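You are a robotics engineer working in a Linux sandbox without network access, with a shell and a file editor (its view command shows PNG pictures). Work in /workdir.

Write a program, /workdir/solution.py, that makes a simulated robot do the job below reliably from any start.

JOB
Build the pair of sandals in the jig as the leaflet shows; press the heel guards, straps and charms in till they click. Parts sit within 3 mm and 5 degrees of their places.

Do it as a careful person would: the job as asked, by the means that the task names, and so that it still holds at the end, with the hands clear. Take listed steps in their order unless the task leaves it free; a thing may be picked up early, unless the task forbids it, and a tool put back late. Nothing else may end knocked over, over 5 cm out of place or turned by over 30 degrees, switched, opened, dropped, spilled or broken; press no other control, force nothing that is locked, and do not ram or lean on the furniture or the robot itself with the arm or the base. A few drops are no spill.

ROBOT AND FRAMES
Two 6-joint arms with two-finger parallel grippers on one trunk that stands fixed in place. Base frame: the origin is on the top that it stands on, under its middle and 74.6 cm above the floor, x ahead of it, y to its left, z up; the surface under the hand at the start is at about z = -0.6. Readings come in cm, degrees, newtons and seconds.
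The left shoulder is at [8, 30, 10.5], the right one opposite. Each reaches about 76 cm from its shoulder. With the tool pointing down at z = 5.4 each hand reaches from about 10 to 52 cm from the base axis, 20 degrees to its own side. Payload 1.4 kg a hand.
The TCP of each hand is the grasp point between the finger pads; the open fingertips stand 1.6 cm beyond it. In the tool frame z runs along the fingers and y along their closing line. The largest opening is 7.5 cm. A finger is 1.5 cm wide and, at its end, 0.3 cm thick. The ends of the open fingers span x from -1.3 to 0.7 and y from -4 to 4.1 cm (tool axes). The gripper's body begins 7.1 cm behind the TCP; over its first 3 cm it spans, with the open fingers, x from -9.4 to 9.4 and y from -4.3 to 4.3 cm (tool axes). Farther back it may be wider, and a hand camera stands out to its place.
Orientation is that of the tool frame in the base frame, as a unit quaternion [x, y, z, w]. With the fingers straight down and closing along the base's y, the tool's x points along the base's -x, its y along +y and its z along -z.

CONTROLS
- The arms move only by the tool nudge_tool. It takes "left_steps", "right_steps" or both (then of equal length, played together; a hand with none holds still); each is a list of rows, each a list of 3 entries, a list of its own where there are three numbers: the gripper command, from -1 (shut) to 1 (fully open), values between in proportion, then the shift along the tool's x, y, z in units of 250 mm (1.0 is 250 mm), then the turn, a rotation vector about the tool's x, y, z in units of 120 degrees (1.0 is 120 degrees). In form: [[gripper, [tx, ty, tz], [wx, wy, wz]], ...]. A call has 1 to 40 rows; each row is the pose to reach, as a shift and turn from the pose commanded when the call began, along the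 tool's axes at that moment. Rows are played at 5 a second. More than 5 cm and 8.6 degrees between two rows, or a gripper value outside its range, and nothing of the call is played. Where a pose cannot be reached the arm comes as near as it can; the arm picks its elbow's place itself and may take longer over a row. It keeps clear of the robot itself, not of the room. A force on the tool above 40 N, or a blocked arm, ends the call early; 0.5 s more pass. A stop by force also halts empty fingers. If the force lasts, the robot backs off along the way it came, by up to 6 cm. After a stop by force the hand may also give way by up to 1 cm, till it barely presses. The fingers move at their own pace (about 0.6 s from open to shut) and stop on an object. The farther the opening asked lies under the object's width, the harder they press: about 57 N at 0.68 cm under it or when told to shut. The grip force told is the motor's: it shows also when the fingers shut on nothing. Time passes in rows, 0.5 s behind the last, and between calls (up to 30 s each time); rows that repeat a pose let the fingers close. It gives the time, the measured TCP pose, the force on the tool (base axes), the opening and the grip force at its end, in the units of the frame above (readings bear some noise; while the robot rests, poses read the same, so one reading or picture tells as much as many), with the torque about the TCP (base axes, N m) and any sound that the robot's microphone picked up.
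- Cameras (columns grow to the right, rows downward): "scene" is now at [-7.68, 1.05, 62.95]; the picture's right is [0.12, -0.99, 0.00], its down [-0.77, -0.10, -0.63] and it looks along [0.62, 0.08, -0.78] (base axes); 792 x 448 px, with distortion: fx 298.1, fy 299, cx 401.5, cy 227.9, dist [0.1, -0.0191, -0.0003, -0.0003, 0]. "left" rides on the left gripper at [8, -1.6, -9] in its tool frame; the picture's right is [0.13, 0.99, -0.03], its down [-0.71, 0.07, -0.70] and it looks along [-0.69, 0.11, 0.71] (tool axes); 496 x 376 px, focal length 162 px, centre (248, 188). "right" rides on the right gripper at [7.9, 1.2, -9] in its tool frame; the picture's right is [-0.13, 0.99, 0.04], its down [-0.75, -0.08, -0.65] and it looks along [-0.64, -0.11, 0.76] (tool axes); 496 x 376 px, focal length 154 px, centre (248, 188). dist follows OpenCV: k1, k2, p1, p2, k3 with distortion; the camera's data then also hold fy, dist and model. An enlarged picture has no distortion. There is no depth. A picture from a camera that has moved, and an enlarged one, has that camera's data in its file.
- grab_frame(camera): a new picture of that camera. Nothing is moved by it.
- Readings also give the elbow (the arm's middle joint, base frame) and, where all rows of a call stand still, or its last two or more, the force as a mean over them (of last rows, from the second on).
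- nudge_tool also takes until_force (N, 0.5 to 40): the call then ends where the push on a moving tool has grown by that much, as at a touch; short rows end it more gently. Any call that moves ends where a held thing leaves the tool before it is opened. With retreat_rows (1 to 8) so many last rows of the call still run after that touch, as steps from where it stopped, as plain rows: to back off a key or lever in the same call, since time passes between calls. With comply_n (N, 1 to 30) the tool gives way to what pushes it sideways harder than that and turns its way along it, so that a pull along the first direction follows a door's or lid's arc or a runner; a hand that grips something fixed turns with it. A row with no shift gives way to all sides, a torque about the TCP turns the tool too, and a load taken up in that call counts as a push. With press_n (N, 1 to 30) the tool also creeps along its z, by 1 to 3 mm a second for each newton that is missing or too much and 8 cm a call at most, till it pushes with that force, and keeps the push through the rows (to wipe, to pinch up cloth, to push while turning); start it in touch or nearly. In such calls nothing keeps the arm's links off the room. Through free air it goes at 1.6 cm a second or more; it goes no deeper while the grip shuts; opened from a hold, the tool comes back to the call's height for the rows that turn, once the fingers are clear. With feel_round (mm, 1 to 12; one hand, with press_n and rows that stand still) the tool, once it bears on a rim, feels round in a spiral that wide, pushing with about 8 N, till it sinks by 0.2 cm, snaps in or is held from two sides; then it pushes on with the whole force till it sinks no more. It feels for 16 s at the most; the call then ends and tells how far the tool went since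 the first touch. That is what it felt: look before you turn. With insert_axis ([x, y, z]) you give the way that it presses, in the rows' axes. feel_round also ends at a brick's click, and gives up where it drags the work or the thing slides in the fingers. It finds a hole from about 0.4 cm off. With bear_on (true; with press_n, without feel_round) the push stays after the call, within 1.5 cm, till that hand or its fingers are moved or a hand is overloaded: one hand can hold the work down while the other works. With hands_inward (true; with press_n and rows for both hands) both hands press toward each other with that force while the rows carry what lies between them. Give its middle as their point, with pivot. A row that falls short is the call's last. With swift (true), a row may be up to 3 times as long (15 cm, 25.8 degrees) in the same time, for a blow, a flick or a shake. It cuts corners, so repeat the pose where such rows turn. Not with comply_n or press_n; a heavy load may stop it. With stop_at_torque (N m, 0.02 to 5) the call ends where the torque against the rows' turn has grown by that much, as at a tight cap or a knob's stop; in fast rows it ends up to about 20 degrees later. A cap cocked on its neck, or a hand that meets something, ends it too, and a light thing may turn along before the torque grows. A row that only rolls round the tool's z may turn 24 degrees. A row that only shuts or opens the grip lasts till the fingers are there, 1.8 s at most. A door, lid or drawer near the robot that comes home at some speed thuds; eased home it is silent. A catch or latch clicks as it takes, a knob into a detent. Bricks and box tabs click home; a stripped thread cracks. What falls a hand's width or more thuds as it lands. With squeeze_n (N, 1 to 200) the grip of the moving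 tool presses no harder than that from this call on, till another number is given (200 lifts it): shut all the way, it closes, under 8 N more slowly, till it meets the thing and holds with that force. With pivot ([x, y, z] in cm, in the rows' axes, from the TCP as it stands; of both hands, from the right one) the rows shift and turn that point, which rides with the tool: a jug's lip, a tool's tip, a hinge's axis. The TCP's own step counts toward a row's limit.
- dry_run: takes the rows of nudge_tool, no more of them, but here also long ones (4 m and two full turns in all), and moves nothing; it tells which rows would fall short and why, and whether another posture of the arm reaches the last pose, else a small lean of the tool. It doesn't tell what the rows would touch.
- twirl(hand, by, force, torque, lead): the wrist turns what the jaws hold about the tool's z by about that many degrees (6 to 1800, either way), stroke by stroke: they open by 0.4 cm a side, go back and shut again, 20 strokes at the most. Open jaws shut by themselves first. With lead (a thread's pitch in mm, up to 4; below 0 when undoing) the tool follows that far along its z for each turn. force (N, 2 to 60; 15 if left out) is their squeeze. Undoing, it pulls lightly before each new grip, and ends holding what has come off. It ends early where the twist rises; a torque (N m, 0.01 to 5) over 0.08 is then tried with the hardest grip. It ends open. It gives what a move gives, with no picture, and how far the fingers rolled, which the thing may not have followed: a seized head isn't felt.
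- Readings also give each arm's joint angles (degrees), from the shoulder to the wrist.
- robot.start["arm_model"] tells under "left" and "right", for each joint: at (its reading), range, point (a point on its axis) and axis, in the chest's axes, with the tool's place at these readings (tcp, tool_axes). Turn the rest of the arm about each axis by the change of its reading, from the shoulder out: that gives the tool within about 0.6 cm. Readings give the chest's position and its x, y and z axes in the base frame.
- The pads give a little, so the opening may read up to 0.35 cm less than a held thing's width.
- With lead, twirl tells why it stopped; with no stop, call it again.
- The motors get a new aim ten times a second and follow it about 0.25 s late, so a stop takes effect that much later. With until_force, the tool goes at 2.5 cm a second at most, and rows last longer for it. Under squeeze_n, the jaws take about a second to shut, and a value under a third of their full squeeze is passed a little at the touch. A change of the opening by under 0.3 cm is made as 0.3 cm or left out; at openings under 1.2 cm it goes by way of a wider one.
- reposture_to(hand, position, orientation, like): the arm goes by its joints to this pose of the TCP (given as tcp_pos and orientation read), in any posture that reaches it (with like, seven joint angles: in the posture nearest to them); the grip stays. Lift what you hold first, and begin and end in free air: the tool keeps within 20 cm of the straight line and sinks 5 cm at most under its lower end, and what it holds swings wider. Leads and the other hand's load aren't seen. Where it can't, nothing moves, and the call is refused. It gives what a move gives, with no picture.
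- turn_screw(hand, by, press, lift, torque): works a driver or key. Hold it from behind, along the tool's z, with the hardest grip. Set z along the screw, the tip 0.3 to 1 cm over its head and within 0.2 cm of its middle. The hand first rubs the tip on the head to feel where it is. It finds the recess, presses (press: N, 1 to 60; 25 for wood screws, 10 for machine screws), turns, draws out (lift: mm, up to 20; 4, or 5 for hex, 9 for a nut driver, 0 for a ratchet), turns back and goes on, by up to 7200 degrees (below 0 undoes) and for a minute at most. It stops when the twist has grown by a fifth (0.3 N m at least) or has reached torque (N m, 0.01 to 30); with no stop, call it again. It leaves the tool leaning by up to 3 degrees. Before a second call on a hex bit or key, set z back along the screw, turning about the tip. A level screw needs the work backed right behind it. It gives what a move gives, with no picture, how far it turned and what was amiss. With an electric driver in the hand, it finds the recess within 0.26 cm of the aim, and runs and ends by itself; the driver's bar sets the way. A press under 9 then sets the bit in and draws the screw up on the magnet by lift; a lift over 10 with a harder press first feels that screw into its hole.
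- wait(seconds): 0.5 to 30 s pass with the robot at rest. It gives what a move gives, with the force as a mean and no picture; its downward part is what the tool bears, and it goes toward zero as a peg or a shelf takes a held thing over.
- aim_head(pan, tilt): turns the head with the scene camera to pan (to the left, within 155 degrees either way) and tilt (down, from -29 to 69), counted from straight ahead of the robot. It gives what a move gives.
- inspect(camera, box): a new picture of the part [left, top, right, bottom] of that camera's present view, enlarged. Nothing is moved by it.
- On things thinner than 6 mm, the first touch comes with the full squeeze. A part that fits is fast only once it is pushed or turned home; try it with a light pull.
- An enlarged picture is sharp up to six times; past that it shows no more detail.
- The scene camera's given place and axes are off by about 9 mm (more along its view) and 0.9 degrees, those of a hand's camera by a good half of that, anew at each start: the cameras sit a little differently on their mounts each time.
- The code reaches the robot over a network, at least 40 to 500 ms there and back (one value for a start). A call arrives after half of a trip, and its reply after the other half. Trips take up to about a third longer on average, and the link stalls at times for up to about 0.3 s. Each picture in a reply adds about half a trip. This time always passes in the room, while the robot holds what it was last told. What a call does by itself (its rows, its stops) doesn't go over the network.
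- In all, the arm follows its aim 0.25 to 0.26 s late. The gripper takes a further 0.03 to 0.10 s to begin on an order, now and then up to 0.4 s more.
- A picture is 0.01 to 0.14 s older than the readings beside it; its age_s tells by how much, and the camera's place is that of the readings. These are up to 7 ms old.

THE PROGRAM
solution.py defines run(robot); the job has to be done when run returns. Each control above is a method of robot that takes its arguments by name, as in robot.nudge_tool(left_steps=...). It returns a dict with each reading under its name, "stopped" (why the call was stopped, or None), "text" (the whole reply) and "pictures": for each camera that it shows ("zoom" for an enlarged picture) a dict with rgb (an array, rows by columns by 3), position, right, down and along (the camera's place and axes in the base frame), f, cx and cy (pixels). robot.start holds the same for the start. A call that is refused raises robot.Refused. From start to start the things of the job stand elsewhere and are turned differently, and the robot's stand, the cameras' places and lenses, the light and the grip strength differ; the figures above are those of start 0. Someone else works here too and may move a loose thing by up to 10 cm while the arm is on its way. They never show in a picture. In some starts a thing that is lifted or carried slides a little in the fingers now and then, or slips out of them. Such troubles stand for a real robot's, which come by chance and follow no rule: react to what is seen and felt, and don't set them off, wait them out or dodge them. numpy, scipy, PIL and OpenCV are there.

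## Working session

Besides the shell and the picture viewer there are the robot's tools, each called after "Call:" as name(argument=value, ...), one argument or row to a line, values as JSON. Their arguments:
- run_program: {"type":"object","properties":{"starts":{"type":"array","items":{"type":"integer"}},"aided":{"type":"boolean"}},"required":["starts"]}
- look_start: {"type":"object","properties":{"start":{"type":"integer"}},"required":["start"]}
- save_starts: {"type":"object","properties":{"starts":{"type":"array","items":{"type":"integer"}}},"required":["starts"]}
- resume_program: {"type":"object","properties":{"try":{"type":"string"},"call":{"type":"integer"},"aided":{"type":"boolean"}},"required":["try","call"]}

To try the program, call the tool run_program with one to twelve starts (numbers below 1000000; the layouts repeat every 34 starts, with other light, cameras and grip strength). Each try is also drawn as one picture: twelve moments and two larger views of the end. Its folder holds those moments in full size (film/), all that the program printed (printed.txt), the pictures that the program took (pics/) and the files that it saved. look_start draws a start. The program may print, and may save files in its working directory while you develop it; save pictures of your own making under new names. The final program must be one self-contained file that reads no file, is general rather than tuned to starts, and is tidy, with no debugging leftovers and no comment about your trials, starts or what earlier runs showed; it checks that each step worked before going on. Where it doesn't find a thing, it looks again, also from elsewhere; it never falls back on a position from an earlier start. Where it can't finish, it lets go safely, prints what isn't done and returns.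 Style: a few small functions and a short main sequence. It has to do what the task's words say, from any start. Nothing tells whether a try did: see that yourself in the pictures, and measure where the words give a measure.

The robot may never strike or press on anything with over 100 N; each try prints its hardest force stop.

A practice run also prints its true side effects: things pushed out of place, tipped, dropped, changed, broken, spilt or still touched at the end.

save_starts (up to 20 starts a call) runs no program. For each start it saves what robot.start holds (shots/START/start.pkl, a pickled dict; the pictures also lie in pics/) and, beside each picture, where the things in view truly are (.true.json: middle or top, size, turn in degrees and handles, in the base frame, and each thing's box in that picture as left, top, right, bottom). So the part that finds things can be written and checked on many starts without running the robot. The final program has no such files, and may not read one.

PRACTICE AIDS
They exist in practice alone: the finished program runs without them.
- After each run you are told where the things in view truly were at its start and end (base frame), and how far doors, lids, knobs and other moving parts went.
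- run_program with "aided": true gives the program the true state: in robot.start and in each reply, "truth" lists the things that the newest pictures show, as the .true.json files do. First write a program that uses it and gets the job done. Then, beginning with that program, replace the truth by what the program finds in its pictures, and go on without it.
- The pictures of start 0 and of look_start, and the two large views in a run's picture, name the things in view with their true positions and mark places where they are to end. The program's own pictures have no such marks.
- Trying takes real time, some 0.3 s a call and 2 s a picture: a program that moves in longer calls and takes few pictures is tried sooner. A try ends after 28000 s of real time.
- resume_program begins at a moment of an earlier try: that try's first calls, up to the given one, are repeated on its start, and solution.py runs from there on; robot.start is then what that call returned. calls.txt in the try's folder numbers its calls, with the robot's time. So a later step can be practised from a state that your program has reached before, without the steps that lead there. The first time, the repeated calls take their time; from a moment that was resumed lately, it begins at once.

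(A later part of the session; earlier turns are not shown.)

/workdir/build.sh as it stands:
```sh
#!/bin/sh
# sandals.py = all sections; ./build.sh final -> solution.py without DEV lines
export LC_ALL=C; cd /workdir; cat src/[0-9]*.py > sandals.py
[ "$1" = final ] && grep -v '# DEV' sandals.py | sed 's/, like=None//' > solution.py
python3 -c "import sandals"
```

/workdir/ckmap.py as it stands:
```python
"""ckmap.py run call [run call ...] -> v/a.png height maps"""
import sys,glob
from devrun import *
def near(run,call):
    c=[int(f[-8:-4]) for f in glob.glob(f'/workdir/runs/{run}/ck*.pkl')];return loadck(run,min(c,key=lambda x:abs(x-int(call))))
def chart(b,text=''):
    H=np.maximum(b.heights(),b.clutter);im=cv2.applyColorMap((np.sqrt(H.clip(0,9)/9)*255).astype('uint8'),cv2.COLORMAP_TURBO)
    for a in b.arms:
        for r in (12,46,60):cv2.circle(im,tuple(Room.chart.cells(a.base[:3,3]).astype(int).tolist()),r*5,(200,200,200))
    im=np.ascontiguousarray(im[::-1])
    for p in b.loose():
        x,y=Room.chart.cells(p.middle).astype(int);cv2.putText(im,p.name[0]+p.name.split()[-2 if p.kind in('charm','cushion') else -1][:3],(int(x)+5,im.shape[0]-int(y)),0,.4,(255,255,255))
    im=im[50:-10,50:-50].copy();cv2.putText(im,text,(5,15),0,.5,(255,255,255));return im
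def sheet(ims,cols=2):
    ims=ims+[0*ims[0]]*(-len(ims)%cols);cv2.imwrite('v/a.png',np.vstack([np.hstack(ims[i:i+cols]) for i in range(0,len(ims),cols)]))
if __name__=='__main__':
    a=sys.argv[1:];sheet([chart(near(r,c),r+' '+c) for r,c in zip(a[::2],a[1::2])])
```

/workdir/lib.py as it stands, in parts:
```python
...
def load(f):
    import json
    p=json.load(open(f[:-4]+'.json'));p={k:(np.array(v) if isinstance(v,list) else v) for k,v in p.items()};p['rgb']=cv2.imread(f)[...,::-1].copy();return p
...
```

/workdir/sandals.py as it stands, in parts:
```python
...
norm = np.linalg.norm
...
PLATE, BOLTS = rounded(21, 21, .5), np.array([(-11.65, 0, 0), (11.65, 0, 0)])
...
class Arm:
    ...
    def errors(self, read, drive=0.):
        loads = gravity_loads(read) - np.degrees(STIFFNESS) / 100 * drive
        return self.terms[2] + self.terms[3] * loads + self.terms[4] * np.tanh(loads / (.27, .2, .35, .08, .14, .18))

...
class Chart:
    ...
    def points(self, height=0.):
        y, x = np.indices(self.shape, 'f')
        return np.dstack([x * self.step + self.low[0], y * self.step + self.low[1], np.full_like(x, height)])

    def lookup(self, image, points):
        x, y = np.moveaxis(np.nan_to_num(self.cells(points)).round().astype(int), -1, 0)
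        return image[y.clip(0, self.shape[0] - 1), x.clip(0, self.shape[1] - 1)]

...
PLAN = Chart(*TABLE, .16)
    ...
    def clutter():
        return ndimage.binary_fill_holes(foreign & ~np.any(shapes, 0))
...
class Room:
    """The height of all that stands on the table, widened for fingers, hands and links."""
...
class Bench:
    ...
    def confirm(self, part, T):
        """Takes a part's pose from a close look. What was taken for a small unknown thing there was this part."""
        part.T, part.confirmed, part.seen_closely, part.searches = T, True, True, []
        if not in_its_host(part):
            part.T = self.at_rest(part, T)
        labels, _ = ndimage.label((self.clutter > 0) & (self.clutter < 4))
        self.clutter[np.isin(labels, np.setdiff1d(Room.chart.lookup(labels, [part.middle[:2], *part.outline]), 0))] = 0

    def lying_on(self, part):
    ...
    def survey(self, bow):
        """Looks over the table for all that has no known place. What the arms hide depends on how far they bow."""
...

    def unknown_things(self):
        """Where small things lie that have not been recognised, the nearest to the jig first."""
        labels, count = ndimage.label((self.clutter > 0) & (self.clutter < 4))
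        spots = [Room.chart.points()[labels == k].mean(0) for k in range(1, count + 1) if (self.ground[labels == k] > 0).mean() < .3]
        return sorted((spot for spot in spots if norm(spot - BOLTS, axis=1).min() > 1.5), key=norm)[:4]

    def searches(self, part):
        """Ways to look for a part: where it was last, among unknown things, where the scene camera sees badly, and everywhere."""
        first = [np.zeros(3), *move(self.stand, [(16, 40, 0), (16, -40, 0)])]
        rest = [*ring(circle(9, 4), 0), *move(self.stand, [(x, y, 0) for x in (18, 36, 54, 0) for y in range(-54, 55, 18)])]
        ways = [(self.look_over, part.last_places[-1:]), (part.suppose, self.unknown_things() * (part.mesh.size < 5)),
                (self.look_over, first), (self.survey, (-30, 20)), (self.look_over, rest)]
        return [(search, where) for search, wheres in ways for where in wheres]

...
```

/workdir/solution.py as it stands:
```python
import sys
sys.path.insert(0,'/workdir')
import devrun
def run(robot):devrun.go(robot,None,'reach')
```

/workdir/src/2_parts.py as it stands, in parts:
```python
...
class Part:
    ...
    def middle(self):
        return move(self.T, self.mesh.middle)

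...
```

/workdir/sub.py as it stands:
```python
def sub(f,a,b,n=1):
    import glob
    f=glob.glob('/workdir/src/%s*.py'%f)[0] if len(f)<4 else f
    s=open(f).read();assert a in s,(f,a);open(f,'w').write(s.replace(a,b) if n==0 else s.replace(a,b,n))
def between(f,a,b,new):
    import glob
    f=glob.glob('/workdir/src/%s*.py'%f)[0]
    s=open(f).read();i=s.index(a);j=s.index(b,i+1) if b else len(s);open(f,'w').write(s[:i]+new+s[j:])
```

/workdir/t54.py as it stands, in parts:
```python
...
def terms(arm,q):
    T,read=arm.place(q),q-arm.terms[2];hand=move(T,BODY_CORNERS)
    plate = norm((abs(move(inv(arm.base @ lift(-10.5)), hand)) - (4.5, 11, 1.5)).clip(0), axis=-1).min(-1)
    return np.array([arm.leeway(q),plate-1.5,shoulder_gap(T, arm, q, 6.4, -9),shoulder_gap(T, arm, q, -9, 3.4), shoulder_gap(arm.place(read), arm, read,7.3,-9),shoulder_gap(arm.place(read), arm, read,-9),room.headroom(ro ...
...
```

```bash
cd /workdir && export OPENBLAS_NUM_THREADS=1 && cat > t60.py <<'EOF'
# replay surveys offline
from ckmap import *
import sandals
ims=[]
for run in sys.argv[1:]:
    b=near(run,0)
    for p in [b.rack]+b.parts:p.T=None;p.placed=False;p.wrong_places=[];p.carried=False
    b.clutter=(4.7 + 1.2 * (Room.chart.points()[..., 1] - 15).clip(0, 18)).astype('f');b.unseen=np.ones(PLAN.shape,bool)
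    sandals.park=lambda *a:None;sandals.snap_plan=lambda *a:None;sandals.log=lambda *a:None
    for f in sorted(glob.glob(f'runs/{run}/plan*.pkl'))[:2]:
        d=pickle.load(open(f,'rb'));v=d['view'];v.rgb=cv2.imdecode(v.rgb,1)
        for a,q in zip(b.arms,d['q']):a.read=a.command=q-a.errors(q-a.terms[2])
        sandals.overview=lambda *a:v
        b.survey(0)
    print(run,[p.name for p in b.parts if p.T is None],np.round(b.unknown_things(),1).tolist())
    ims.append(chart(b,run))
sheet(ims)
EOF
python3 t60.py 049_start141 049_start145 049_start157 049_start159
```

```text
049_start141 ['white cloud charm'] [[3.5, -19.0, 0.0], [-14.0, 22.0, 0.0], [-13.8, 23.4, 0.0], [-13.6, 25.2, 0.0]]
049_start145 ['left footbed', 'white cloud charm', 'purple flower charm'] [[-15.5, 19.4, 0.0], [-15.1, 22.0, 0.0], [-14.7, 25.7, 0.0], [-28.0, 13.8, 0.0]]
049_start157 [] [[-30.0, 17.1, 0.0], [-47.2, 23.0, 0.0], [-50.3, 31.6, 0.0]]
049_start159 ['blue ball charm'] [[-13.0, 19.0, 0.0], [-21.6, 14.0, 0.0], [-12.8, 30.9, 0.0], [-30.2, 17.4, 0.0]]
```

View /workdir/v/a.png

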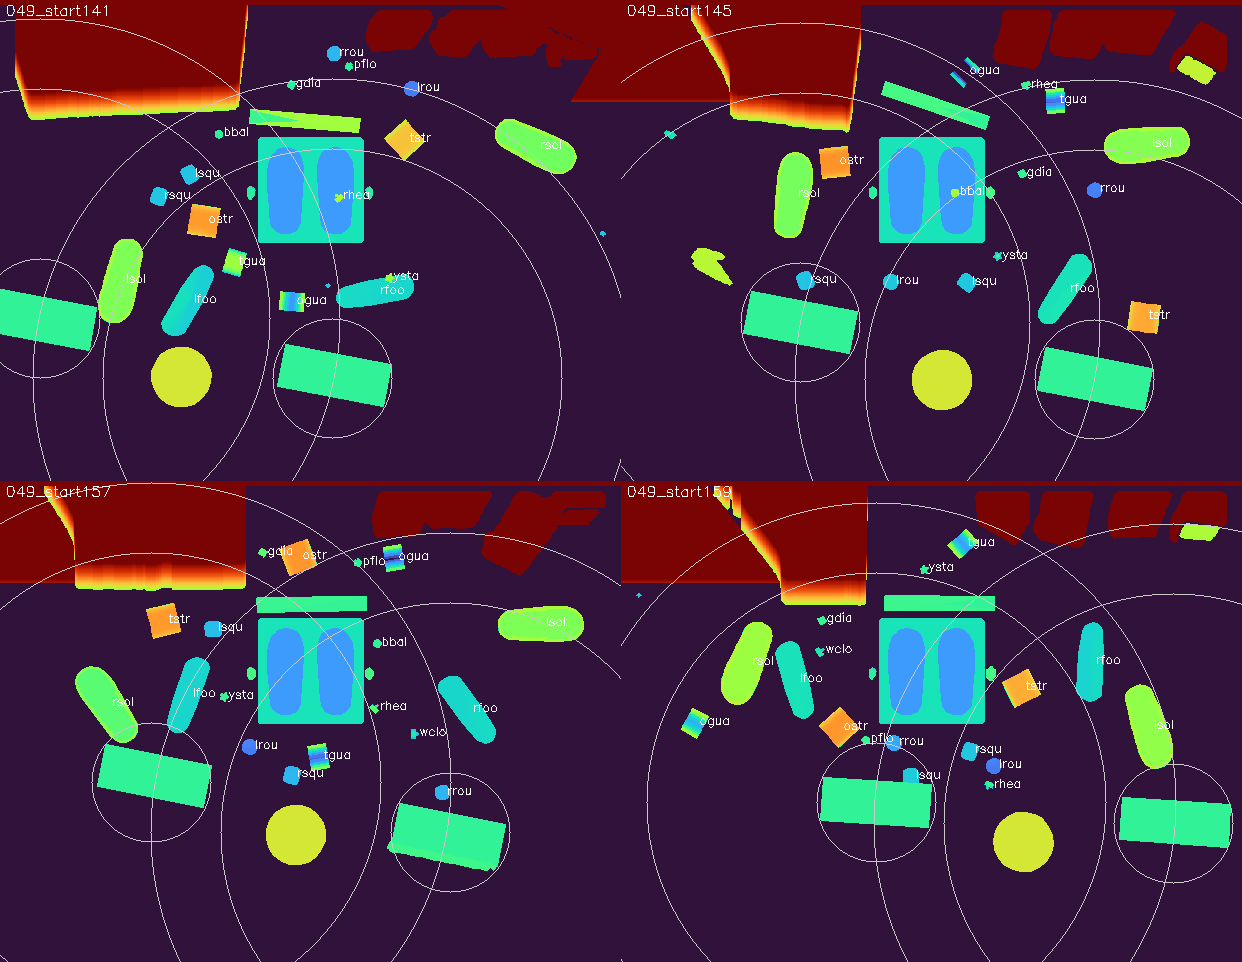

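```bash
cd /workdir && export OPENBLAS_NUM_THREADS=1 && cat > e1.py <<'EOF'
from sub import *
sub('7_','''        labels, _ = ndimage.label((self.clutter > 0) & (self.clutter < 4))
        self.clutter[np.isin(labels, np.setdiff1d(Room.chart.lookup(labels, [part.middle[:2], *part.outline]), 0))] = 0
''','''        for patch in self.unknown_things():
            self.clutter[patch & Room.chart.lookup(patch, [part.middle[:2], *part.outline]).any()] = 0
''')
between('7_',"    def unknown_things(self):","    def searches(",'''    def unknown_things(self):
        """Masks of the low things on the table that have not been recognised."""
        labels, count = ndimage.label(self.clutter > 0)
        return [labels == k for k in range(1, count + 1) if self.clutter[labels == k].max() < 4]

''')
sub('7_','''        ways = [(self.look_over, part.last_places[-1:]), (part.suppose, self.unknown_things() * (part.mesh.size < 5)),
''','''        spots = [Room.chart.points()[patch].mean(0) for patch in self.unknown_things() if (self.ground[patch] > 0).mean() < .3]
        spots = sorted((spot for spot in spots if norm(spot - BOLTS, axis=1).min() > 1.5), key=norm)
        ways = [(self.look_over, part.last_places[-1:]), (part.suppose if part.mesh.size < 5 else self.look_over, spots[:4]),
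''')
EOF
python3 e1.py && ./build.sh && python3 t60.py 049_start141 049_start145 && ./S 18
```

```text
Traceback (most recent call last):
  File "/workdir/t60.py", line 15, in <module>
    print(run,[p.name for p in b.parts if p.T is None],np.round(b.unknown_things(),1).tolist())
                                                       ~~~~~~~~^^^^^^^^^^^^^^^^^^^^^^
    return _wrapfunc(a, 'round', decimals=decimals, out=out)
    return _wrapit(obj, method, *args, **kwds)
    result = getattr(arr, method)(*args, **kwds)
numpy._core._exceptions._UFuncOutputCastingError: Cannot cast ufunc 'multiply' output from dtype('float64') to dtype('bool') with casting rule 'same_kind'
```

```bash
cd /workdir && export OPENBLAS_NUM_THREADS=1 && sed -i 's/np.round(b.unknown_things(),1).tolist()/[(s.__name__,np.round(w,1)) for s,w in b.searches(b.parts[12])[:3]]/' t60.py && python3 t60.py 049_start141 049_start145 && ./S 18
```

```text
049_start141 ['white cloud charm'] [('suppose', array([  3.5, -19. ,   0. ])), ('suppose', array([58.5, -8.6,  0. ])), ('look_over', array([0., 0., 0.]))]
049_start145 ['left footbed', 'white cloud charm', 'purple flower charm'] [('suppose', array([-44.2, -14.8,   0. ])), ('suppose', array([-52.3,  11.2,   0. ])), ('suppose', array([53., 24.,  0.]))]
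```

Call:
run_program(
  starts=[170,171,172,173,174,175,176,177,180,186],
)

```text
start 170: the program ran to its end; ended at 3248 s after 1435 calls; force stops 0; side effects: none; picture: runs/050_start170/film.png
truly, at the start (base frame, cm): left-foot sandal sole middle [42.6, -45.7, 0.5], turned -108.0 degrees; round heel cushion middle [41.9, 19.6, -0.2], turned 24.0 degrees; square toe cushion middle [21.4, 4.5, -0.2], turned 162.0 degrees; left-foot footbed middle [20.2, 20.3, -0.1], turned 94.0 degrees; right-foot sandal sole middle [35.5, 40.5, 0.5], turned -61.0 degrees; round heel cushion middle [38.9, -17.7, -0.2], turned -42.0 degrees; square toe cushion middle [46.6, -20.1, -0.2], turned 146.0 degrees; right-foot footbed middle [58.6, -26.1, -0.1], turned 175.0 degrees; orange heel guard middle [33.8, -26.8, 0.5], turned 134.0 degrees; orange sandal strap middle [33.3, 15.5, 1.7], turned 85.0 degrees; yellow star charm middle [21.1, -10.3, 0.1], turned -25.0 degrees; blue ball charm middle [38.1, -14.3, 0.5], turned 117.0 degrees; white cloud charm middle [45.8, 10.0, 0.0], turned 38.0 degrees; teal heel guard middle [15.2, -7.8, 0.5], turned -8.0 degrees; teal sandal strap middle [17.3, -31.9, 1.7], turned -153.0 degrees; purple flower charm middle [60.1, -26.5, 1.0], turned 105.0 degrees
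truly, at the end (base frame, cm): left-foot sandal sole middle [37.7, 1.9, 0.9], turned -88.0 degrees; round heel cushion middle [32.4, 1.6, 1.0], turned 25.0 degrees; left-foot footbed middle [37.9, 1.8, 1.9], turned -88.0 degrees; right-foot sandal sole middle [37.9, -8.2, 0.9], turned -88.0 degrees; right-foot footbed middle [38.1, -8.2, 1.9], turned -88.0 degrees; orange heel guard middle [30.7, 1.5, 2.4], turned -86.0 degrees; orange sandal strap middle [40.7, 2.0, 3.0], turned -88.0 degrees; yellow star charm middle [42.6, 2.1, 5.4], turned -15.0 degrees; blue ball charm middle [38.1, -14.3, 0.5], turned 117.0 degrees; white cloud charm middle [38.9, 1.9, 5.4], turned -89.0 degrees; teal heel guard middle [30.9, -8.4, 2.5], turned -88.0 degrees; teal sandal strap middle [40.9, -8.1, 3.0], turned -89.0 degrees; purple flower charm middle [42.8, -8.1, 5.4], turned 123.0 degrees; red heart charm middle [40.9, -8.1, 5.4], turned -87.0 degrees; green diamond charm middle [39.0, -8.2, 5.4], turned -178.0 degrees

start 171: the program ran to its end; ended at 3495 s after 1504 calls; force stops 0; side effects: stock price tickets was pushed out of place; picture: runs/050_start171/film.png
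truly, at the start (base frame, cm): left-foot sandal sole middle [28.3, -39.8, 0.4], turned -111.0 degrees; round heel cushion middle [10.3, 4.8, -0.3], turned 33.0 degrees; square toe cushion middle [25.4, -19.5, -0.3], turned 25.0 degrees; left-foot footbed middle [32.7, 31.8, -0.2], turned -106.0 degrees; right-foot sandal sole middle [32.1, 45.2, 0.4], turned 136.0 degrees; round heel cushion middle [19.5, 23.3, -0.3], turned -7.0 degrees; square toe cushion middle [21.3, -7.4, -0.3], turned 34.0 degrees; right-foot footbed middle [-2.2, -14.2, -0.2], turned 34.0 degrees; orange heel guard middle [40.8, -29.9, 0.4], turned -48.0 degrees; orange sandal strap middle [34.4, -23.5, 1.6], turned 70.0 degrees; yellow star charm middle [17.5, 13.3, 0.0], turned -158.0 degrees; blue ball charm middle [39.1, -12.4, 0.0], turned -146.0 degrees; white cloud charm middle [29.9, 1.7, 0.3], turned 31.0 degrees; teal heel guard middle [7.5, 17.1, 0.4], turned -176.0 degrees; teal sandal strap middle [45.8, 29.8, 1.6], turned 94.0 degrees; purple flower charm middle [54.3, 4.1, 0.0], turned -1.0 degrees
truly, at the end (base frame, cm): left-foot sandal sole middle [31.6, 9.0, 0.8], turned -97.0 degrees; round heel cushion middle [25.1, -0.3, 0.9], turned 34.0 degrees; square toe cushion middle [33.7, -1.4, 0.9], turned 83.0 degrees; left-foot footbed middle [31.7, 8.9, 1.8], turned -97.0 degrees; right-foot sandal sole middle [30.4, -1.0, 0.8], turned -98.0 degrees; right-foot footbed middle [-2.3, -14.2, -0.2], turned 34.0 degrees; orange heel guard middle [24.7, 9.8, 2.4], turned -97.0 degrees; orange sandal strap middle [34.6, 8.5, 2.9], turned -97.0 degrees; yellow star charm middle [36.6, 8.3, 5.3], turned -96.0 degrees; blue ball charm middle [34.6, 8.5, 5.3], turned -170.0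 degrees; white cloud charm middle [32.8, 8.8, 5.3], turned -96.0 degrees; teal heel guard middle [23.5, -0.1, 2.4], turned -97.0 degrees; teal sandal strap middle [33.4, -1.4, 2.9], turned -98.0 degrees; purple flower charm middle [35.3, -1.6, 5.3], turned 45.0 degrees; red heart charm middle [33.4, -1.4, 5.3], turned -97.0 degrees; green diamond charm middle [31.5, -1.1, 5.3], turned -10.0 degrees

start 172: the program ran to its end; ended at 3566 s after 1697 calls; force stops 1, the hardest at 53 N; side effects: none; picture: runs/050_start172/film.png
truly, at the start (base frame, cm): left-foot sandal sole middle [23.2, 21.2, 0.6], turned -83.0 degrees; round heel cushion middle [36.2, -0.4, 0.0], turned -148.0 degrees; square toe cushion middle [11.4, -16.7, 0.0], turned -47.0 degrees; left-foot footbed middle [35.7, 8.7, 0.0], turned -73.0 degrees; right-foot sandal sole middle [47.9, -54.4, 0.6], turned -81.0 degrees; round heel cushion middle [21.4, -41.7, 0.0], turned 3.0 degrees; square toe cushion middle [53.9, -32.5, 0.0], turned -64.0 degrees; right-foot footbed middle [44.6, -40.1, 0.0], turned -57.0 degrees; orange heel guard middle [39.1, -32.0, 0.7], turned 87.0 degrees; orange sandal strap middle [21.5, -18.1, 1.9], turned -150.0 degrees; yellow star charm middle [64.8, -13.4, 0.3], turned -118.0 degrees; blue ball charm middle [13.9, -5.0, 0.3], turned -30.0 degrees; white cloud charm middle [52.0, -5.1, 0.1], turned -73.0 degrees; teal heel guard middle [50.6, -61.1, 0.7], turned 5.0 degrees; teal sandal strap middle [64.7, -33.9, 1.9], turned 170.0 degrees; purple flower charm middle [51.3, -28.6, 0.3], turned -56.0 degrees
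truly, at the end (base frame, cm): left-foot sandal sole middle [48.2, -32.1, 3.1], turned -94.0 degrees; left-foot footbed middle [47.6, -34.0, 2.4], turned -99.0 degrees; right-foot sandal sole middle [42.4, -20.8, 1.0], turned -75.0 degrees; right-foot footbed middle [42.6, -20.7, 2.0], turned -76.0 degrees; orange sandal strap middle [44.9, -33.4, 2.6], turned -94.0 degrees; yellow star charm middle [42.8, -7.5, 0.7], turned 54.0 degrees; teal heel guard middle [35.6, -22.6, 2.6], turned -75.0 degrees; teal sandal strap middle [45.3, -20.0, 3.1], turned -75.0 degrees; red heart charm middle [37.6, 10.7, 0.3], turned -15.0 degrees; green diamond charm middle [37.6, 22.4, 0.3], turned -169.0 degrees

start 173: the program ran to its end; ended at 3161 s after 1471 calls; force stops 0; side effects: none; picture: runs/050_start173/film.png
truly, at the start (base frame, cm): left-foot sandal sole middle [11.1, -13.1, 0.6], turned 33.0 degrees; round heel cushion middle [33.1, 40.7, 0.0], turned 57.0 degrees; square toe cushion middle [20.6, 32.1, 0.0], turned -78.0 degrees; left-foot footbed middle [39.4, -24.5, 0.0], turned 135.0 degrees; right-foot sandal sole middle [51.9, 46.7, 0.6], turned 104.0 degrees; round heel cushion middle [29.9, -18.4, 0.0], turned 37.0 degrees; square toe cushion middle [24.9, -6.4, 0.0], turned -178.0 degrees; right-foot footbed middle [47.4, 33.3, 0.0], turned -130.0 degrees; orange heel guard middle [22.3, 23.9, 0.7], turned 96.0 degrees; orange sandal strap middle [14.5, 13.1, 1.9], turned 38.0 degrees; yellow star charm middle [31.3, 1.5, 0.7], turned 135.0 degrees; blue ball charm middle [36.3, 24.5, 0.3], turned 8.0 degrees; white cloud charm middle [60.9, 27.9, 0.1], turned -163.0 degrees; teal heel guard middle [24.6, -22.2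, 0.7], turned 132.0 degrees; teal sandal strap middle [44.4, 23.2, 1.9], turned 25.0 degrees; purple flower charm middle [43.8, 6.0, 0.7], turned 177.0 degrees
truly, at the end (base frame, cm): left-foot sandal sole middle [38.6, 11.0, 1.0], turned -121.0 degrees; round heel cushion middle [34.0, 13.8, 1.2], turned 60.0 degrees; left-foot footbed middle [40.8, -23.1, 0.0], turned 142.0 degrees; right-foot sandal sole middle [33.4, 2.3, 1.0], turned -122.0 degrees; right-foot footbed middle [33.6, 2.2, 2.0], turned -122.0 degrees; orange heel guard middle [32.5, 14.6, 2.6], turned -120.0 degrees; orange sandal strap middle [41.1, 9.4, 3.1], turned -121.0 degrees; yellow star charm middle [42.8, 8.4, 5.5], turned -50.0 degrees; blue ball charm middle [41.1, 9.4, 5.5], turned -116.0 degrees; white cloud charm middle [39.6, 10.3, 5.5], turned -123.0 degrees; teal heel guard middle [27.4, 6.0, 2.6], turned -122.0 degrees; teal sandal strap middle [36.0, 0.7, 3.1], turned -122.0 degrees; purple flower charm middle [37.5, -0.3, 5.5], turned 92.0 degrees; red heart charm middle [36.0, 0.7, 5.5], turned -125.0 degrees; green diamond charm middle [34.4, 1.7, 5.5], turned 56.0 degrees; packet of price tickets middle [34.5, -54.4, 1.8], turned -100.0 degrees

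start 174: the program ran to its end; ended at 6149 s after 2388 calls; force stops 1, the hardest at 55 N; side effects: none; picture: runs/050_start174/film.png
truly, at the start (base frame, cm): left-foot sandal sole middle [12.6, 65.4, 0.8], turned -110.0 degrees; round heel cushion middle [9.6, 46.0, 0.1], turned -167.0 degrees; square toe cushion middle [19.8, 31.9, 0.1], turned 76.0 degrees; left-foot footbed middle [20.4, -2.2, 0.2], turned 96.0 degrees; right-foot sandal sole middle [44.4, 2.7, 0.8], turned 6.0 degrees; round heel cushion middle [15.7, 34.5, 0.1], turned -12.0 degrees; square toe cushion middle [58.6, 22.3, 0.1], turned 51.0 degrees; right-foot footbed middle [27.5, 50.7, 0.2], turned -76.0 degrees; orange heel guard middle [26.2, 9.9, 0.8], turned 117.0 degrees; orange sandal strap middle [34.6, 70.9, 2.1], turned -45.0 degrees; yellow star charm middle [34.7, 2.6, 0.5], turned -114.0 degrees; blue ball charm middle [33.0, 59.7, 0.5], turned 49.0 degrees; white cloud charm middle [45.7, 35.0, 0.3], turned -69.0 degrees; teal heel guard middle [56.4, 33.5, 0.8], turned -140.0 degrees; teal sandal strap middle [13.0, 19.0, 2.1], turned 49.0 degrees; purple flower charm middle [52.2, 14.5, 0.5], turned 28.0 degrees
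truly, at the end (base frame, cm): left-foot sandal sole middle [34.4, 31.7, 1.2], turned -83.0 degrees; round heel cushion middle [29.1, 30.9, 1.3], turned -170.0 degrees; square toe cushion middle [37.5, 32.1, 1.3], turned -83.0 degrees; left-foot footbed middle [34.4, -10.6, 0.2], turned -84.0 degrees; right-foot sandal sole middle [35.5, 20.8, 2.0], turned -87.0 degrees; square toe cushion middle [58.6, 21.5, 0.1], turned 55.0 degrees; right-foot footbed middle [35.5, 21.1, 2.9], turned -88.0 degrees; orange heel guard middle [27.5, 30.8, 2.8], turned -83.0 degrees; orange sandal strap middle [37.4, 32.1, 3.3], turned -83.0 degrees; yellow star charm middle [39.4, 32.3, 5.7], turned -80.0 degrees; blue ball charm middle [37.4, 32.1, 5.7], turned -140.0 degrees; white cloud charm middle [35.6, 31.8, 5.7], turned -84.0 degrees; teal heel guard middle [28.5, 20.9, 3.4], turned -87.0 degrees; teal sandal strap middle [38.5, 21.5, 4.0], turned -86.0 degrees; purple flower charm middle [17.3, 58.3, 0.5], turned 80.0 degrees; red heart charm middle [40.5, 28.3, 1.7], turned -149.0 degrees

start 175: the program ran to its end; ended at 3377 s after 1633 calls; force stops 0; side effects: none; picture: runs/050_start175/film.png
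truly, at the start (base frame, cm): left-foot sandal sole middle [16.7, 15.5, 0.9], turned 87.0 degrees; round heel cushion middle [64.6, -34.7, 0.3], turned 146.0 degrees; square toe cushion middle [40.1, 5.8, 0.3], turned -141.0 degrees; left-foot footbed middle [15.1, 1.3, 0.3], turned 70.0 degrees; right-foot sandal sole middle [58.6, -61.6, 0.9], turned 164.0 degrees; round heel cushion middle [69.0, -18.3, 0.3], turned 61.0 degrees; square toe cushion middle [34.6, 11.0, 0.3], turned -9.0 degrees; right-foot footbed middle [23.8, -35.3, 0.3], turned -159.0 degrees; orange heel guard middle [18.9, -19.2, 0.9], turned 96.0 degrees; orange sandal strap middle [31.5, 1.3, 2.2], turned 1.0 degrees; yellow star charm middle [27.1, -37.4, 1.5], turned -27.0 degrees; blue ball charm middle [49.0, 1.5, 0.6], turned 64.0 degrees; white cloud charm middle [23.4, -25.4, 0.4], turned 72.0 degrees; teal heel guard middle [23.6, -6.2, 0.9], turned 174.0 degrees; teal sandal strap middle [54.1, -35.0, 2.2], turned -127.0 degrees; purple flower charm middle [67.1, -21.6, 0.6], turned 95.0 degrees
truly, at the end (base frame, cm): left-foot sandal sole middle [40.4, -13.7, 1.3], turned -79.0 degrees; square toe cushion middle [43.6, -13.1, 1.5], turned -79.0 degrees; left-foot footbed middle [40.6, -13.7, 2.3], turned -79.0 degrees; right-foot sandal sole middle [42.2, -23.6, 1.3], turned -79.0 degrees; square toe cushion middle [45.4, -23.0, 1.5], turned -80.0 degrees; right-foot footbed middle [42.4, -23.5, 2.3], turned -79.0 degrees; orange heel guard middle [33.5, -15.0, 2.9], turned -80.0 degrees; orange sandal strap middle [43.3, -13.1, 3.4], turned -79.0 degrees; yellow star charm middle [45.1, -12.8, 5.8], turned 65.0 degrees; blue ball charm middle [43.3, -13.1, 5.8], turned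 149.0 degrees; white cloud charm middle [23.4, -25.4, 0.4], turned 72.0 degrees; teal heel guard middle [35.3, -24.9, 2.9], turned -81.0 degrees; teal sandal strap middle [45.2, -23.0, 3.4], turned -79.0 degrees; purple flower charm middle [47.0, -22.7, 5.8], turned -155.0 degrees; red heart charm middle [45.2, -23.0, 5.8], turned -77.0 degrees; green diamond charm middle [43.3, -23.4, 5.8], turned 14.0 degrees

start 176: the program ran to its end; ended at 2258 s after 1125 calls; force stops 0; side effects: none; picture: runs/050_start176/film.png
truly, at the start (base frame, cm): left-foot sandal sole middle [42.9, 46.2, 0.4], turned -106.0 degrees; round heel cushion middle [29.2, 19.8, -0.3], turned -80.0 degrees; square toe cushion middle [34.0, 15.5, -0.3], turned 101.0 degrees; left-foot footbed middle [26.0, -31.7, -0.2], turned 111.0 degrees; right-foot sandal sole middle [50.3, -40.9, 0.4], turned 116.0 degrees; round heel cushion middle [10.3, 11.8, -0.3], turned -117.0 degrees; square toe cushion middle [20.0, -18.1, -0.3], turned -13.0 degrees; right-foot footbed middle [23.9, 28.6, -0.2], turned -86.0 degrees; orange heel guard middle [15.6, 8.5, 0.4], turned 111.0 degrees; orange sandal strap middle [38.4, 24.5, 1.6], turned -131.0 degrees; yellow star charm middle [49.3, 17.2, 0.0], turned 16.0 degrees; blue ball charm middle [56.3, -4.5, 0.0], turned 10.0 degrees; white cloud charm middle [36.1, -19.2, -0.1], turned -69.0 degrees; teal heel guard middle [18.6, -3.3, 0.4], turned 111.0 degrees; teal sandal strap middle [42.8, -19.6, 1.6], turned 34.0 degrees; purple flower charm middle [58.5, -19.0, 0.0], turned 174.0 degrees
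truly, at the end (base frame, cm): left-foot sandal sole middle [38.0, 7.8, 0.8], turned -90.0 degrees; round heel cushion middle [32.6, 7.8, 0.9], turned -73.0 degrees; square toe cushion middle [41.2, 7.7, 0.9], turned 90.0 degrees; left-foot footbed middle [38.1, 7.7, 1.8], turned -90.0 degrees; right-foot sandal sole middle [38.1, -2.3, 0.8], turned -89.0 degrees; right-foot footbed middle [38.2, -2.3, 1.8], turned -89.0 degrees; orange heel guard middle [30.9, 7.7, 2.3], turned -90.0 degrees; orange sandal strap middle [41.0, 7.8, 2.8], turned -90.0 degrees; yellow star charm middle [42.9, 7.9, 5.3], turned -15.0 degrees; blue ball charm middle [41.0, 7.8, 5.3], turned 115.0 degrees; white cloud charm middle [39.1, 7.8, 5.3], turned -91.0 degrees; teal heel guard middle [31.0, -2.3, 2.3], turned -89.0 degrees; teal sandal strap middle [41.1, -2.2, 2.8], turned -90.0 degrees; purple flower charm middle [43.0, -2.2, 5.3], turned -92.0 degrees; red heart charm middle [41.0, -2.2, 5.3], turned -88.0 degrees; green diamond charm middle [39.2, -2.2, 5.3], turned -180.0 degrees

start 177: the program ran to its end; ended at 2080 s after 955 calls; force stops 0; side effects: none; picture: runs/050_start177/film.png
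truly, at the start (base frame, cm): left-foot sandal sole middle [29.0, 44.7, 0.3], turned 100.0 degrees; round heel cushion middle [23.6, -0.7, -0.4], turned 90.0 degrees; square toe cushion middle [17.6, 22.0, -0.4], turned -73.0 degrees; left-foot footbed middle [20.5, 35.2, -0.3], turned -113.0 degrees; right-foot sandal sole middle [38.3, -39.3, 0.3], turned 128.0 degrees; round heel cushion middle [21.3, -27.7, -0.4], turned 146.0 degrees; square toe cushion middle [25.6, -15.0, -0.4], turned -42.0 degrees; right-foot footbed middle [38.4, -20.1, -0.3], turned -78.0 degrees; orange heel guard middle [14.5, -5.2, 0.3], turned -178.0 degrees; orange sandal strap middle [32.0, 24.3, 1.6], turned 178.0 degrees; yellow star charm middle [18.6, 17.5, 0.0], turned -152.0 degrees; blue ball charm middle [24.0, 20.9, 0.0], turned 92.0 degrees; white cloud charm middle [42.0, -18.4, 0.7], turned -133.0 degrees; teal heel guard middle [19.0, 10.6, 0.3], turned -50.0 degrees; teal sandal strap middle [52.1, -23.1, 1.6], turned -21.0 degrees; purple flower charm middle [46.2, -11.2, 0.0], turned -169.0 degrees
truly, at the end (base frame, cm): left-foot sandal sole middle [35.4, 10.5, 0.7], turned -86.0 degrees; left-foot footbed middle [35.6, 10.5, 1.7], turned -86.0 degrees; right-foot sandal sole middle [36.1, 0.4, 0.7], turned -86.0 degrees; right-foot footbed middle [36.3, 0.4, 1.7], turned -85.0 degrees; orange heel guard middle [28.4, 9.9, 2.3], turned -85.0 degrees; orange sandal strap middle [38.4, 10.7, 2.8], turned -85.0 degrees; yellow star charm middle [40.3, 10.9, 5.2], turned -12.0 degrees; blue ball charm middle [38.4, 10.7, 5.2], turned -114.0 degrees; white cloud charm middle [36.6, 10.6, 5.2], turned -86.0 degrees; teal heel guard middle [29.1, -0.1, 2.3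], turned -85.0 degrees; teal sandal strap middle [39.1, 0.7, 2.8], turned -86.0 degrees; purple flower charm middle [41.0, 0.8, 5.2], turned -157.0 degrees; red heart charm middle [39.1, 0.7, 5.2], turned -83.0 degrees; green diamond charm middle [37.2, 0.5, 5.2], turned 91.0 degrees

start 180: the program ran to its end; ended at 2379 s after 1121 calls; force stops 0; side effects: none; picture: runs/050_start180/film.png
truly, at the start (base frame, cm): left-foot sandal sole middle [45.5, 10.8, 0.3], turned -69.0 degrees; square toe cushion middle [26.9, 4.7, -0.3], turned -105.0 degrees; left-foot footbed middle [21.2, -5.6, -0.3], turned 23.0 degrees; right-foot sandal sole middle [-1.5, 61.5, 0.3], turned -18.0 degrees; round heel cushion middle [7.0, 46.6, -0.3], turned 73.0 degrees; square toe cushion middle [19.7, 16.0, -0.3], turned -38.0 degrees; right-foot footbed middle [29.0, 64.8, -0.3], turned 45.0 degrees; orange heel guard middle [35.0, -6.6, 0.3], turned 116.0 degrees; orange sandal strap middle [13.0, 51.2, 1.6], turned 98.0 degrees; yellow star charm middle [29.6, 16.6, 0.0], turned 15.0 degrees; blue ball charm middle [32.2, 52.0, 0.0], turned 124.0 degrees; white cloud charm middle [25.1, 18.0, 0.0], turned -37.0 degrees; teal heel guard middle [53.5, 35.7, 0.3], turned 2.0 degrees; teal sandal strap middle [56.1, -3.4, 1.6], turned -118.0 degrees; purple flower charm middle [33.4, 39.4, 0.4], turned -19.0 degrees; red heart charm middle [45.3, 43.4, 0.0], turned 123.0 degrees
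truly, at the end (base frame, cm): left-foot sandal sole middle [27.2, 36.9, 0.7], turned -76.0 degrees; left-foot footbed middle [27.4, 36.8, 1.7], turned -76.0 degrees; right-foot sandal sole middle [29.5, 27.0, 0.7], turned -76.0 degrees; right-foot footbed middle [29.7, 27.1, 1.7], turned -75.0 degrees; orange heel guard middle [20.3, 35.1, 2.3], turned -76.0 degrees; orange sandal strap middle [30.1, 37.6, 2.8], turned -76.0 degrees; yellow star charm middle [32.0, 38.1, 5.2], turned -4.0 degrees; blue ball charm middle [30.1, 37.6, 5.2], turned 17.0 degrees; white cloud charm middle [28.3, 37.1, 5.2], turned -76.0 degrees; teal heel guard middle [22.7, 25.4, 2.3], turned -77.0 degrees; teal sandal strap middle [32.4, 27.8, 2.8], turned -75.0 degrees; purple flower charm middle [34.3, 28.3, 5.2], turned -74.0 degrees; red heart charm middle [32.4, 27.8, 5.2], turned -77.0 degrees; green diamond charm middle [30.6, 27.3, 5.2], turned 108.0 degrees

start 186: the program ran to its end; ended at 4940 s after 2247 calls; force stops 0; side effects: sandal left ball does not stay where it was left; picture: runs/050_start186/film.png
truly, at the start (base frame, cm): left-foot sandal sole middle [47.0, -32.8, 0.2], turned 126.0 degrees; round heel cushion middle [24.0, -39.2, -0.5], turned -24.0 degrees; square toe cushion middle [16.3, -1.8, -0.5], turned 158.0 degrees; left-foot footbed middle [34.2, 27.8, -0.4], turned 71.0 degrees; right-foot sandal sole middle [33.5, 40.5, 0.2], turned -57.0 degrees; round heel cushion middle [11.0, -5.6, -0.5], turned 40.0 degrees; square toe cushion middle [28.5, 16.9, -0.5], turned -36.0 degrees; right-foot footbed middle [18.7, -26.9, -0.4], turned 173.0 degrees; orange heel guard middle [39.7, -44.8, 0.2], turned -46.0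 degrees; orange sandal strap middle [40.7, 18.5, 1.4], turned 109.0 degrees; yellow star charm middle [28.0, -14.0, -0.2], turned 173.0 degrees; blue ball charm middle [61.3, 0.2, -0.2], turned 164.0 degrees; white cloud charm middle [16.1, 8.8, -0.3], turned -146.0 degrees; teal heel guard middle [8.2, 14.4, 0.2], turned -81.0 degrees; teal sandal strap middle [32.4, -30.1, 1.4], turned 49.0 degrees; purple flower charm middle [33.6, 16.2, -0.2], turned -53.0 degrees
truly, at the end (base frame, cm): left-foot sandal sole middle [33.7, 4.7, 0.6], turned -93.0 degrees; round heel cushion middle [27.9, -5.1, 0.7], turned -26.0 degrees; left-foot footbed middle [33.9, 4.6, 1.6], turned -93.0 degrees; right-foot sandal sole middle [33.2, -5.4, 0.6], turned -93.0 degrees; square toe cushion middle [36.4, -5.4, 0.7], turned -93.0 degrees; right-foot footbed middle [18.7, -26.9, -0.4], turned 173.0 degrees; orange heel guard middle [26.7, 5.0, 2.1], turned -94.0 degrees; orange sandal strap middle [36.8, 4.5, 2.6], turned -93.0 degrees; yellow star charm middle [38.6, 4.4, 5.1], turned 50.0 degrees; blue ball charm middle [60.3, 4.8, -2.4], turned -165.0 degrees; white cloud charm middle [34.9, 4.6, 5.1], turned -93.0 degrees; teal heel guard middle [32.5, -47.4, 0.9], turned 28.0 degrees; teal sandal strap middle [36.2, -5.5, 2.6], turned -92.0 degrees; purple flower charm middle [38.1, -5.5, 5.1], turned -19.0 degrees; red heart charm middle [36.2, -5.5, 5.1], turned -90.0 degrees; green diamond charm middle [34.3, -5.4, 5.1], turned 93.0 degrees
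```

```bash
cd /workdir; ./R 050
```

```text
170 1434 O|bbal <gone@116>l34<unseen@242>l<gone@253>l34<unseen@379>l<gone@390><gone@398>l34<unseen@525> GAVE@525 ||||lsqu D...m||||rfoo aSD.m|ogua aaD..mm|lfoo m|tgua aD..mmF|rfoo m|tgua aaD.mm|rfoo mm||tstr S<gone@1143>laD.mm|wclo aaa.D.m||||
171 1503 O<gone@115>|wclo l<gone@126><gone@126><gone@134><gone@140>l|lsol SSaaD.m|rsol aD.mmm<seat@341>mm|||rrou D<moved@429>D.m|||rfoo S<short@511>S<short@517>S<gone@541>|rhea l|rfoo S<short@550>S<short@556>S<gone@584>|rhea l|rfoo S<gone@613>|rhea l|rfoo S<short@623>a<nohand@645><nohand@647><nohand@650><nohand@653><nohand@655><nohand@658><nohand@661><nohand@663><nohand@666><nohand@669><nohand@671><nohand@676><nohand@678><nohand@681><nohand@684> GAVE@684 ||lfoo mmm|tgua S< body); the commanded pose is now the measured one@778>aaaD.mmFaaD.mm|ostr aaaaD.mm|tstr <gone@1081>lD<sit@1098>aD...mm|wclo aa.D.m|bbal D.......m|||rhea aa<way@1379>aa....D..m|
172 1695 O||||lsqu D<short@227>D.mmm|||||ogua aD...<entry@463>l|lfoo m|ogua D.mmF|lfoo m|ogua aaD.mm|lfoo m|tgua aD.mmF|rfoo m|tgua aaD.mm|rfoo m|ostr aaaD..mm|tstr a<sit@844>D<way@852>D.mm|wclo a.D...m||ysta D.......<FORCE@1033>D.<gone@1077>l<gone@1086><gone@1095><gone@1102>lll<nohand@1142><nohand@1151><nohand@1161><nohand@1172><nohand@1182><nohand@1193><nohand@1204><nohand@1214><nohand@1224><nohand@1234><nohand@1244><nohand@1254><nohand@1265> GAVE@1265 |gdia <nohand@1269><nohand@1271><nohand@1273><nohand@1275><nohand@1277><nohand@1280><nohand@1282><nohand@1284><nohand@1287><nohand@1289><nohand@1291><nohand@1294><nohand@1296><nohand@1298><nohand@1301><nohand@1303><nohand@1305><nohand@1308><nohand@1310><nohand@1312><nohand@1315><nohand@1317><nohand@1319><nohand@1322><nohand@1324><nohand@1326><nohand@1329> GAVE@1329 |rhea <nohand@1331><nohand@1333><nohand@1336><nohand@1340><nohand@1342><nohand@1345><nohand@1349><nohand@1351><nohand@1354><nohand@1358><nohand@1360><nohand@1363><nohand@1367><nohand@1369><nohand@1372><nohand@1376><nohand@1378><nohand@1381><nohand@1385><nohand@1387><nohand@1390><nohand@1394><nohand@1396><nohand@1399><nohand@1403><nohand@1405><nohand@1408>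 GAVE@1408 |pflo <gone@1415>l<gone@1423><gone@1433><gone@1439>l28<unseen@1551>l<gone@1559><gone@1565><gone@1572>l28<unseen@1684>l<gone@1695> GAVE@1695 
173 1470 O|lsol aaaaD.m||||||lfoo SSSSSSSSSSS<gone@549>lSSSSSSa<moved@656><gone@664>lSS GAVE@699 ||ogua aaD.mmFaaD.mm|tgua aaD.mm|rfoo m|ostr SD<sit@993>D<way@1002>D.mm||wclo <gone@1085>laa<miss@1126>aaaaa.D....m||||rhea D....mm|
174 2387 O|rrou <gone@120>ll|wclo <gone@133>l26||||lsqu D............<entry@416>D.......mmm<seat@512>D<moved@524>D..m|rrou D.mm<seat@598>mm<seat@615>mm<seat@632>D<miss@647>mm|rsqu Sa<moved@687>a<moved@696>a<moved@705>a<moved@714>a<moved@723>a<moved@732>a<miss@745>a<moved@754>a<moved@763>a<moved@772>a<moved@781>a<moved@790>a<moved@799>a<moved@808>a<moved@817>a<moved@826>a<moved@835>a<moved@844>a<miss@858>a<moved@868>a<moved@877>a<miss@890>a<miss@903>a<miss@916>a<miss@929>a<moved@938> GAVE@938 |lfoo D.....D<miss@991>D<miss@1006>D<miss@1019>D<moved@1025>D<moved@1039>D<miss@1054>D.m<seat@1085>D<miss@1099>D<miss@1112>mm<seat@1127>D............<entry@1182>D.D<miss@1229>D.... GAVE@1272 |rfoo a<miss@1288>a<miss@1306>a<miss@1320>aD.m|ogua aD.mmFaaD.mm|tgua aaD.mmF|rfoo mmm|tgua aaD.mm|rfoo m|ostr S<gone@1721>|wclo l|ostr a<gone@1756>|rhea l|ostr aaaD.mm|tstr D<short@1862>D<short@1871>D<short@1883>D.mm|wclo a.D.m|bbal <gone@1973>laaaD.m|||rhea a<drop@2161>laa<miss@2199>aa<drop@2234>lD<moved@2244>S<gone@2264>lS<gone@2291>la<moved@2307>D<moved@2318>a<moved@2329>a<miss@2346>D<moved@2352>a<moved@2360>S<gone@2383>l GAVE@2387 
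175 1632 O|wclo <gone@109>l28<unseen@221>l<gone@230>l28<unseen@342>l29<unseen@456> GAVE@456 ||rsol SSD.m|||rrou S<gone@669>lS<gone@694>lS<gone@718>lS<gone@744>lS<gone@769>laD.mm||||ogua aaD...<entry@1024>|lfoo m|ogua D.<sit@1069>l|lfoo m|ogua D.mmF|lfoo m|ogua aaD.mm|lfoo m|tgua aD.mmF|rfoo m|tgua aaD.mm|rfoo m|ostr aaS<moved@1390>aD.mm|||||rhea D...m|
176 1124 O|||||||||ogua aaD.mmF|lfoo m|ogua aaD.mm|lfoo m|tgua aaD.mmF|rfoo m|tgua aa<sit@659>D.mm|rfoo m|ostr aaaaD.mm|tstr a<drop@842>laD.mm|wclo a.D.m|||||
177 954 O|||||||lfoo D<drop@341>lm|rfoo a<moved@356>aD.m|ogua aaD.mm|lfoo m|tgua <gone@496>laaD.mm|rfoo m|||wclo a.D...m||||rhea aD.......mm|
180 1120 O|rrou <gone@113><gone@121>ll|||||rrou SD<short@284>D.m||lfoo aD.mmm<seat@407>m||ogua aD..<sit@502>|lfoo m|ogua D.mmF|lfoo m|ogua aaD.mm|lfoo m|tgua aaD.mmF|rfoo m|tgua aaD.mm|rfoo m|ostr aSaD.mm|||||gdia D....m||
186 2245 O|lsol SSaaD..m|||||||rfoo D<short@409>D<miss@424>D<miss@437>D<miss@450>D<miss@463>D<miss@476>D<miss@489>D<miss@502>D<miss@515>D<miss@528>D<miss@541>D<miss@554>D<miss@567>D<miss@580>D<miss@593>D<miss@606>D<miss@619>D<miss@632>D<miss@645>D<miss@658>D<miss@671>D<miss@684>D<miss@697>D<miss@710>D<miss@723>D<miss@736> GAVE@736 |ogua aD<sit@782>|lfoo m|ogua D<sit@820>|lfoo m|ogua D...mm|lfoo m|tgua aD.mmFaa<moved@992>a<sit@1007>lD<moved@1017>D<teal heel guard the right sole has left its place@1035>|rsol <gone@1055>lm|tgua D<teal heel guard the right sole has left its place@1093>|rsol m|tgua D<teal heel guard the right sole has left its place@1130>|rsol m|tgua D<teal heel guard the right sole has left its place@1165>|rsol m|tgua D<teal heel guard the right sole has left its place@1202>|rsol m|tgua D.<teal heel guard the right sole has left its place@1248>|rsol m<gone@1281>l<gone@1301>l<gone@1318>l5a<moved@1371>aD....m|tgua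 D..mmF GAVE@1481 |ostr aS<gone@1528>|bbal l<gone@1537><gone@1537><gone@1537>l35<unseen@1667>l<gone@1677><gone@1677><gone@1677>l35<unseen@1807> GAVE@1807 ||tstr D............<entry@1916>D<sit@1933>aaD<drop@1984>lD<way@1990>D.mm|wclo aa.D.....m||||
```

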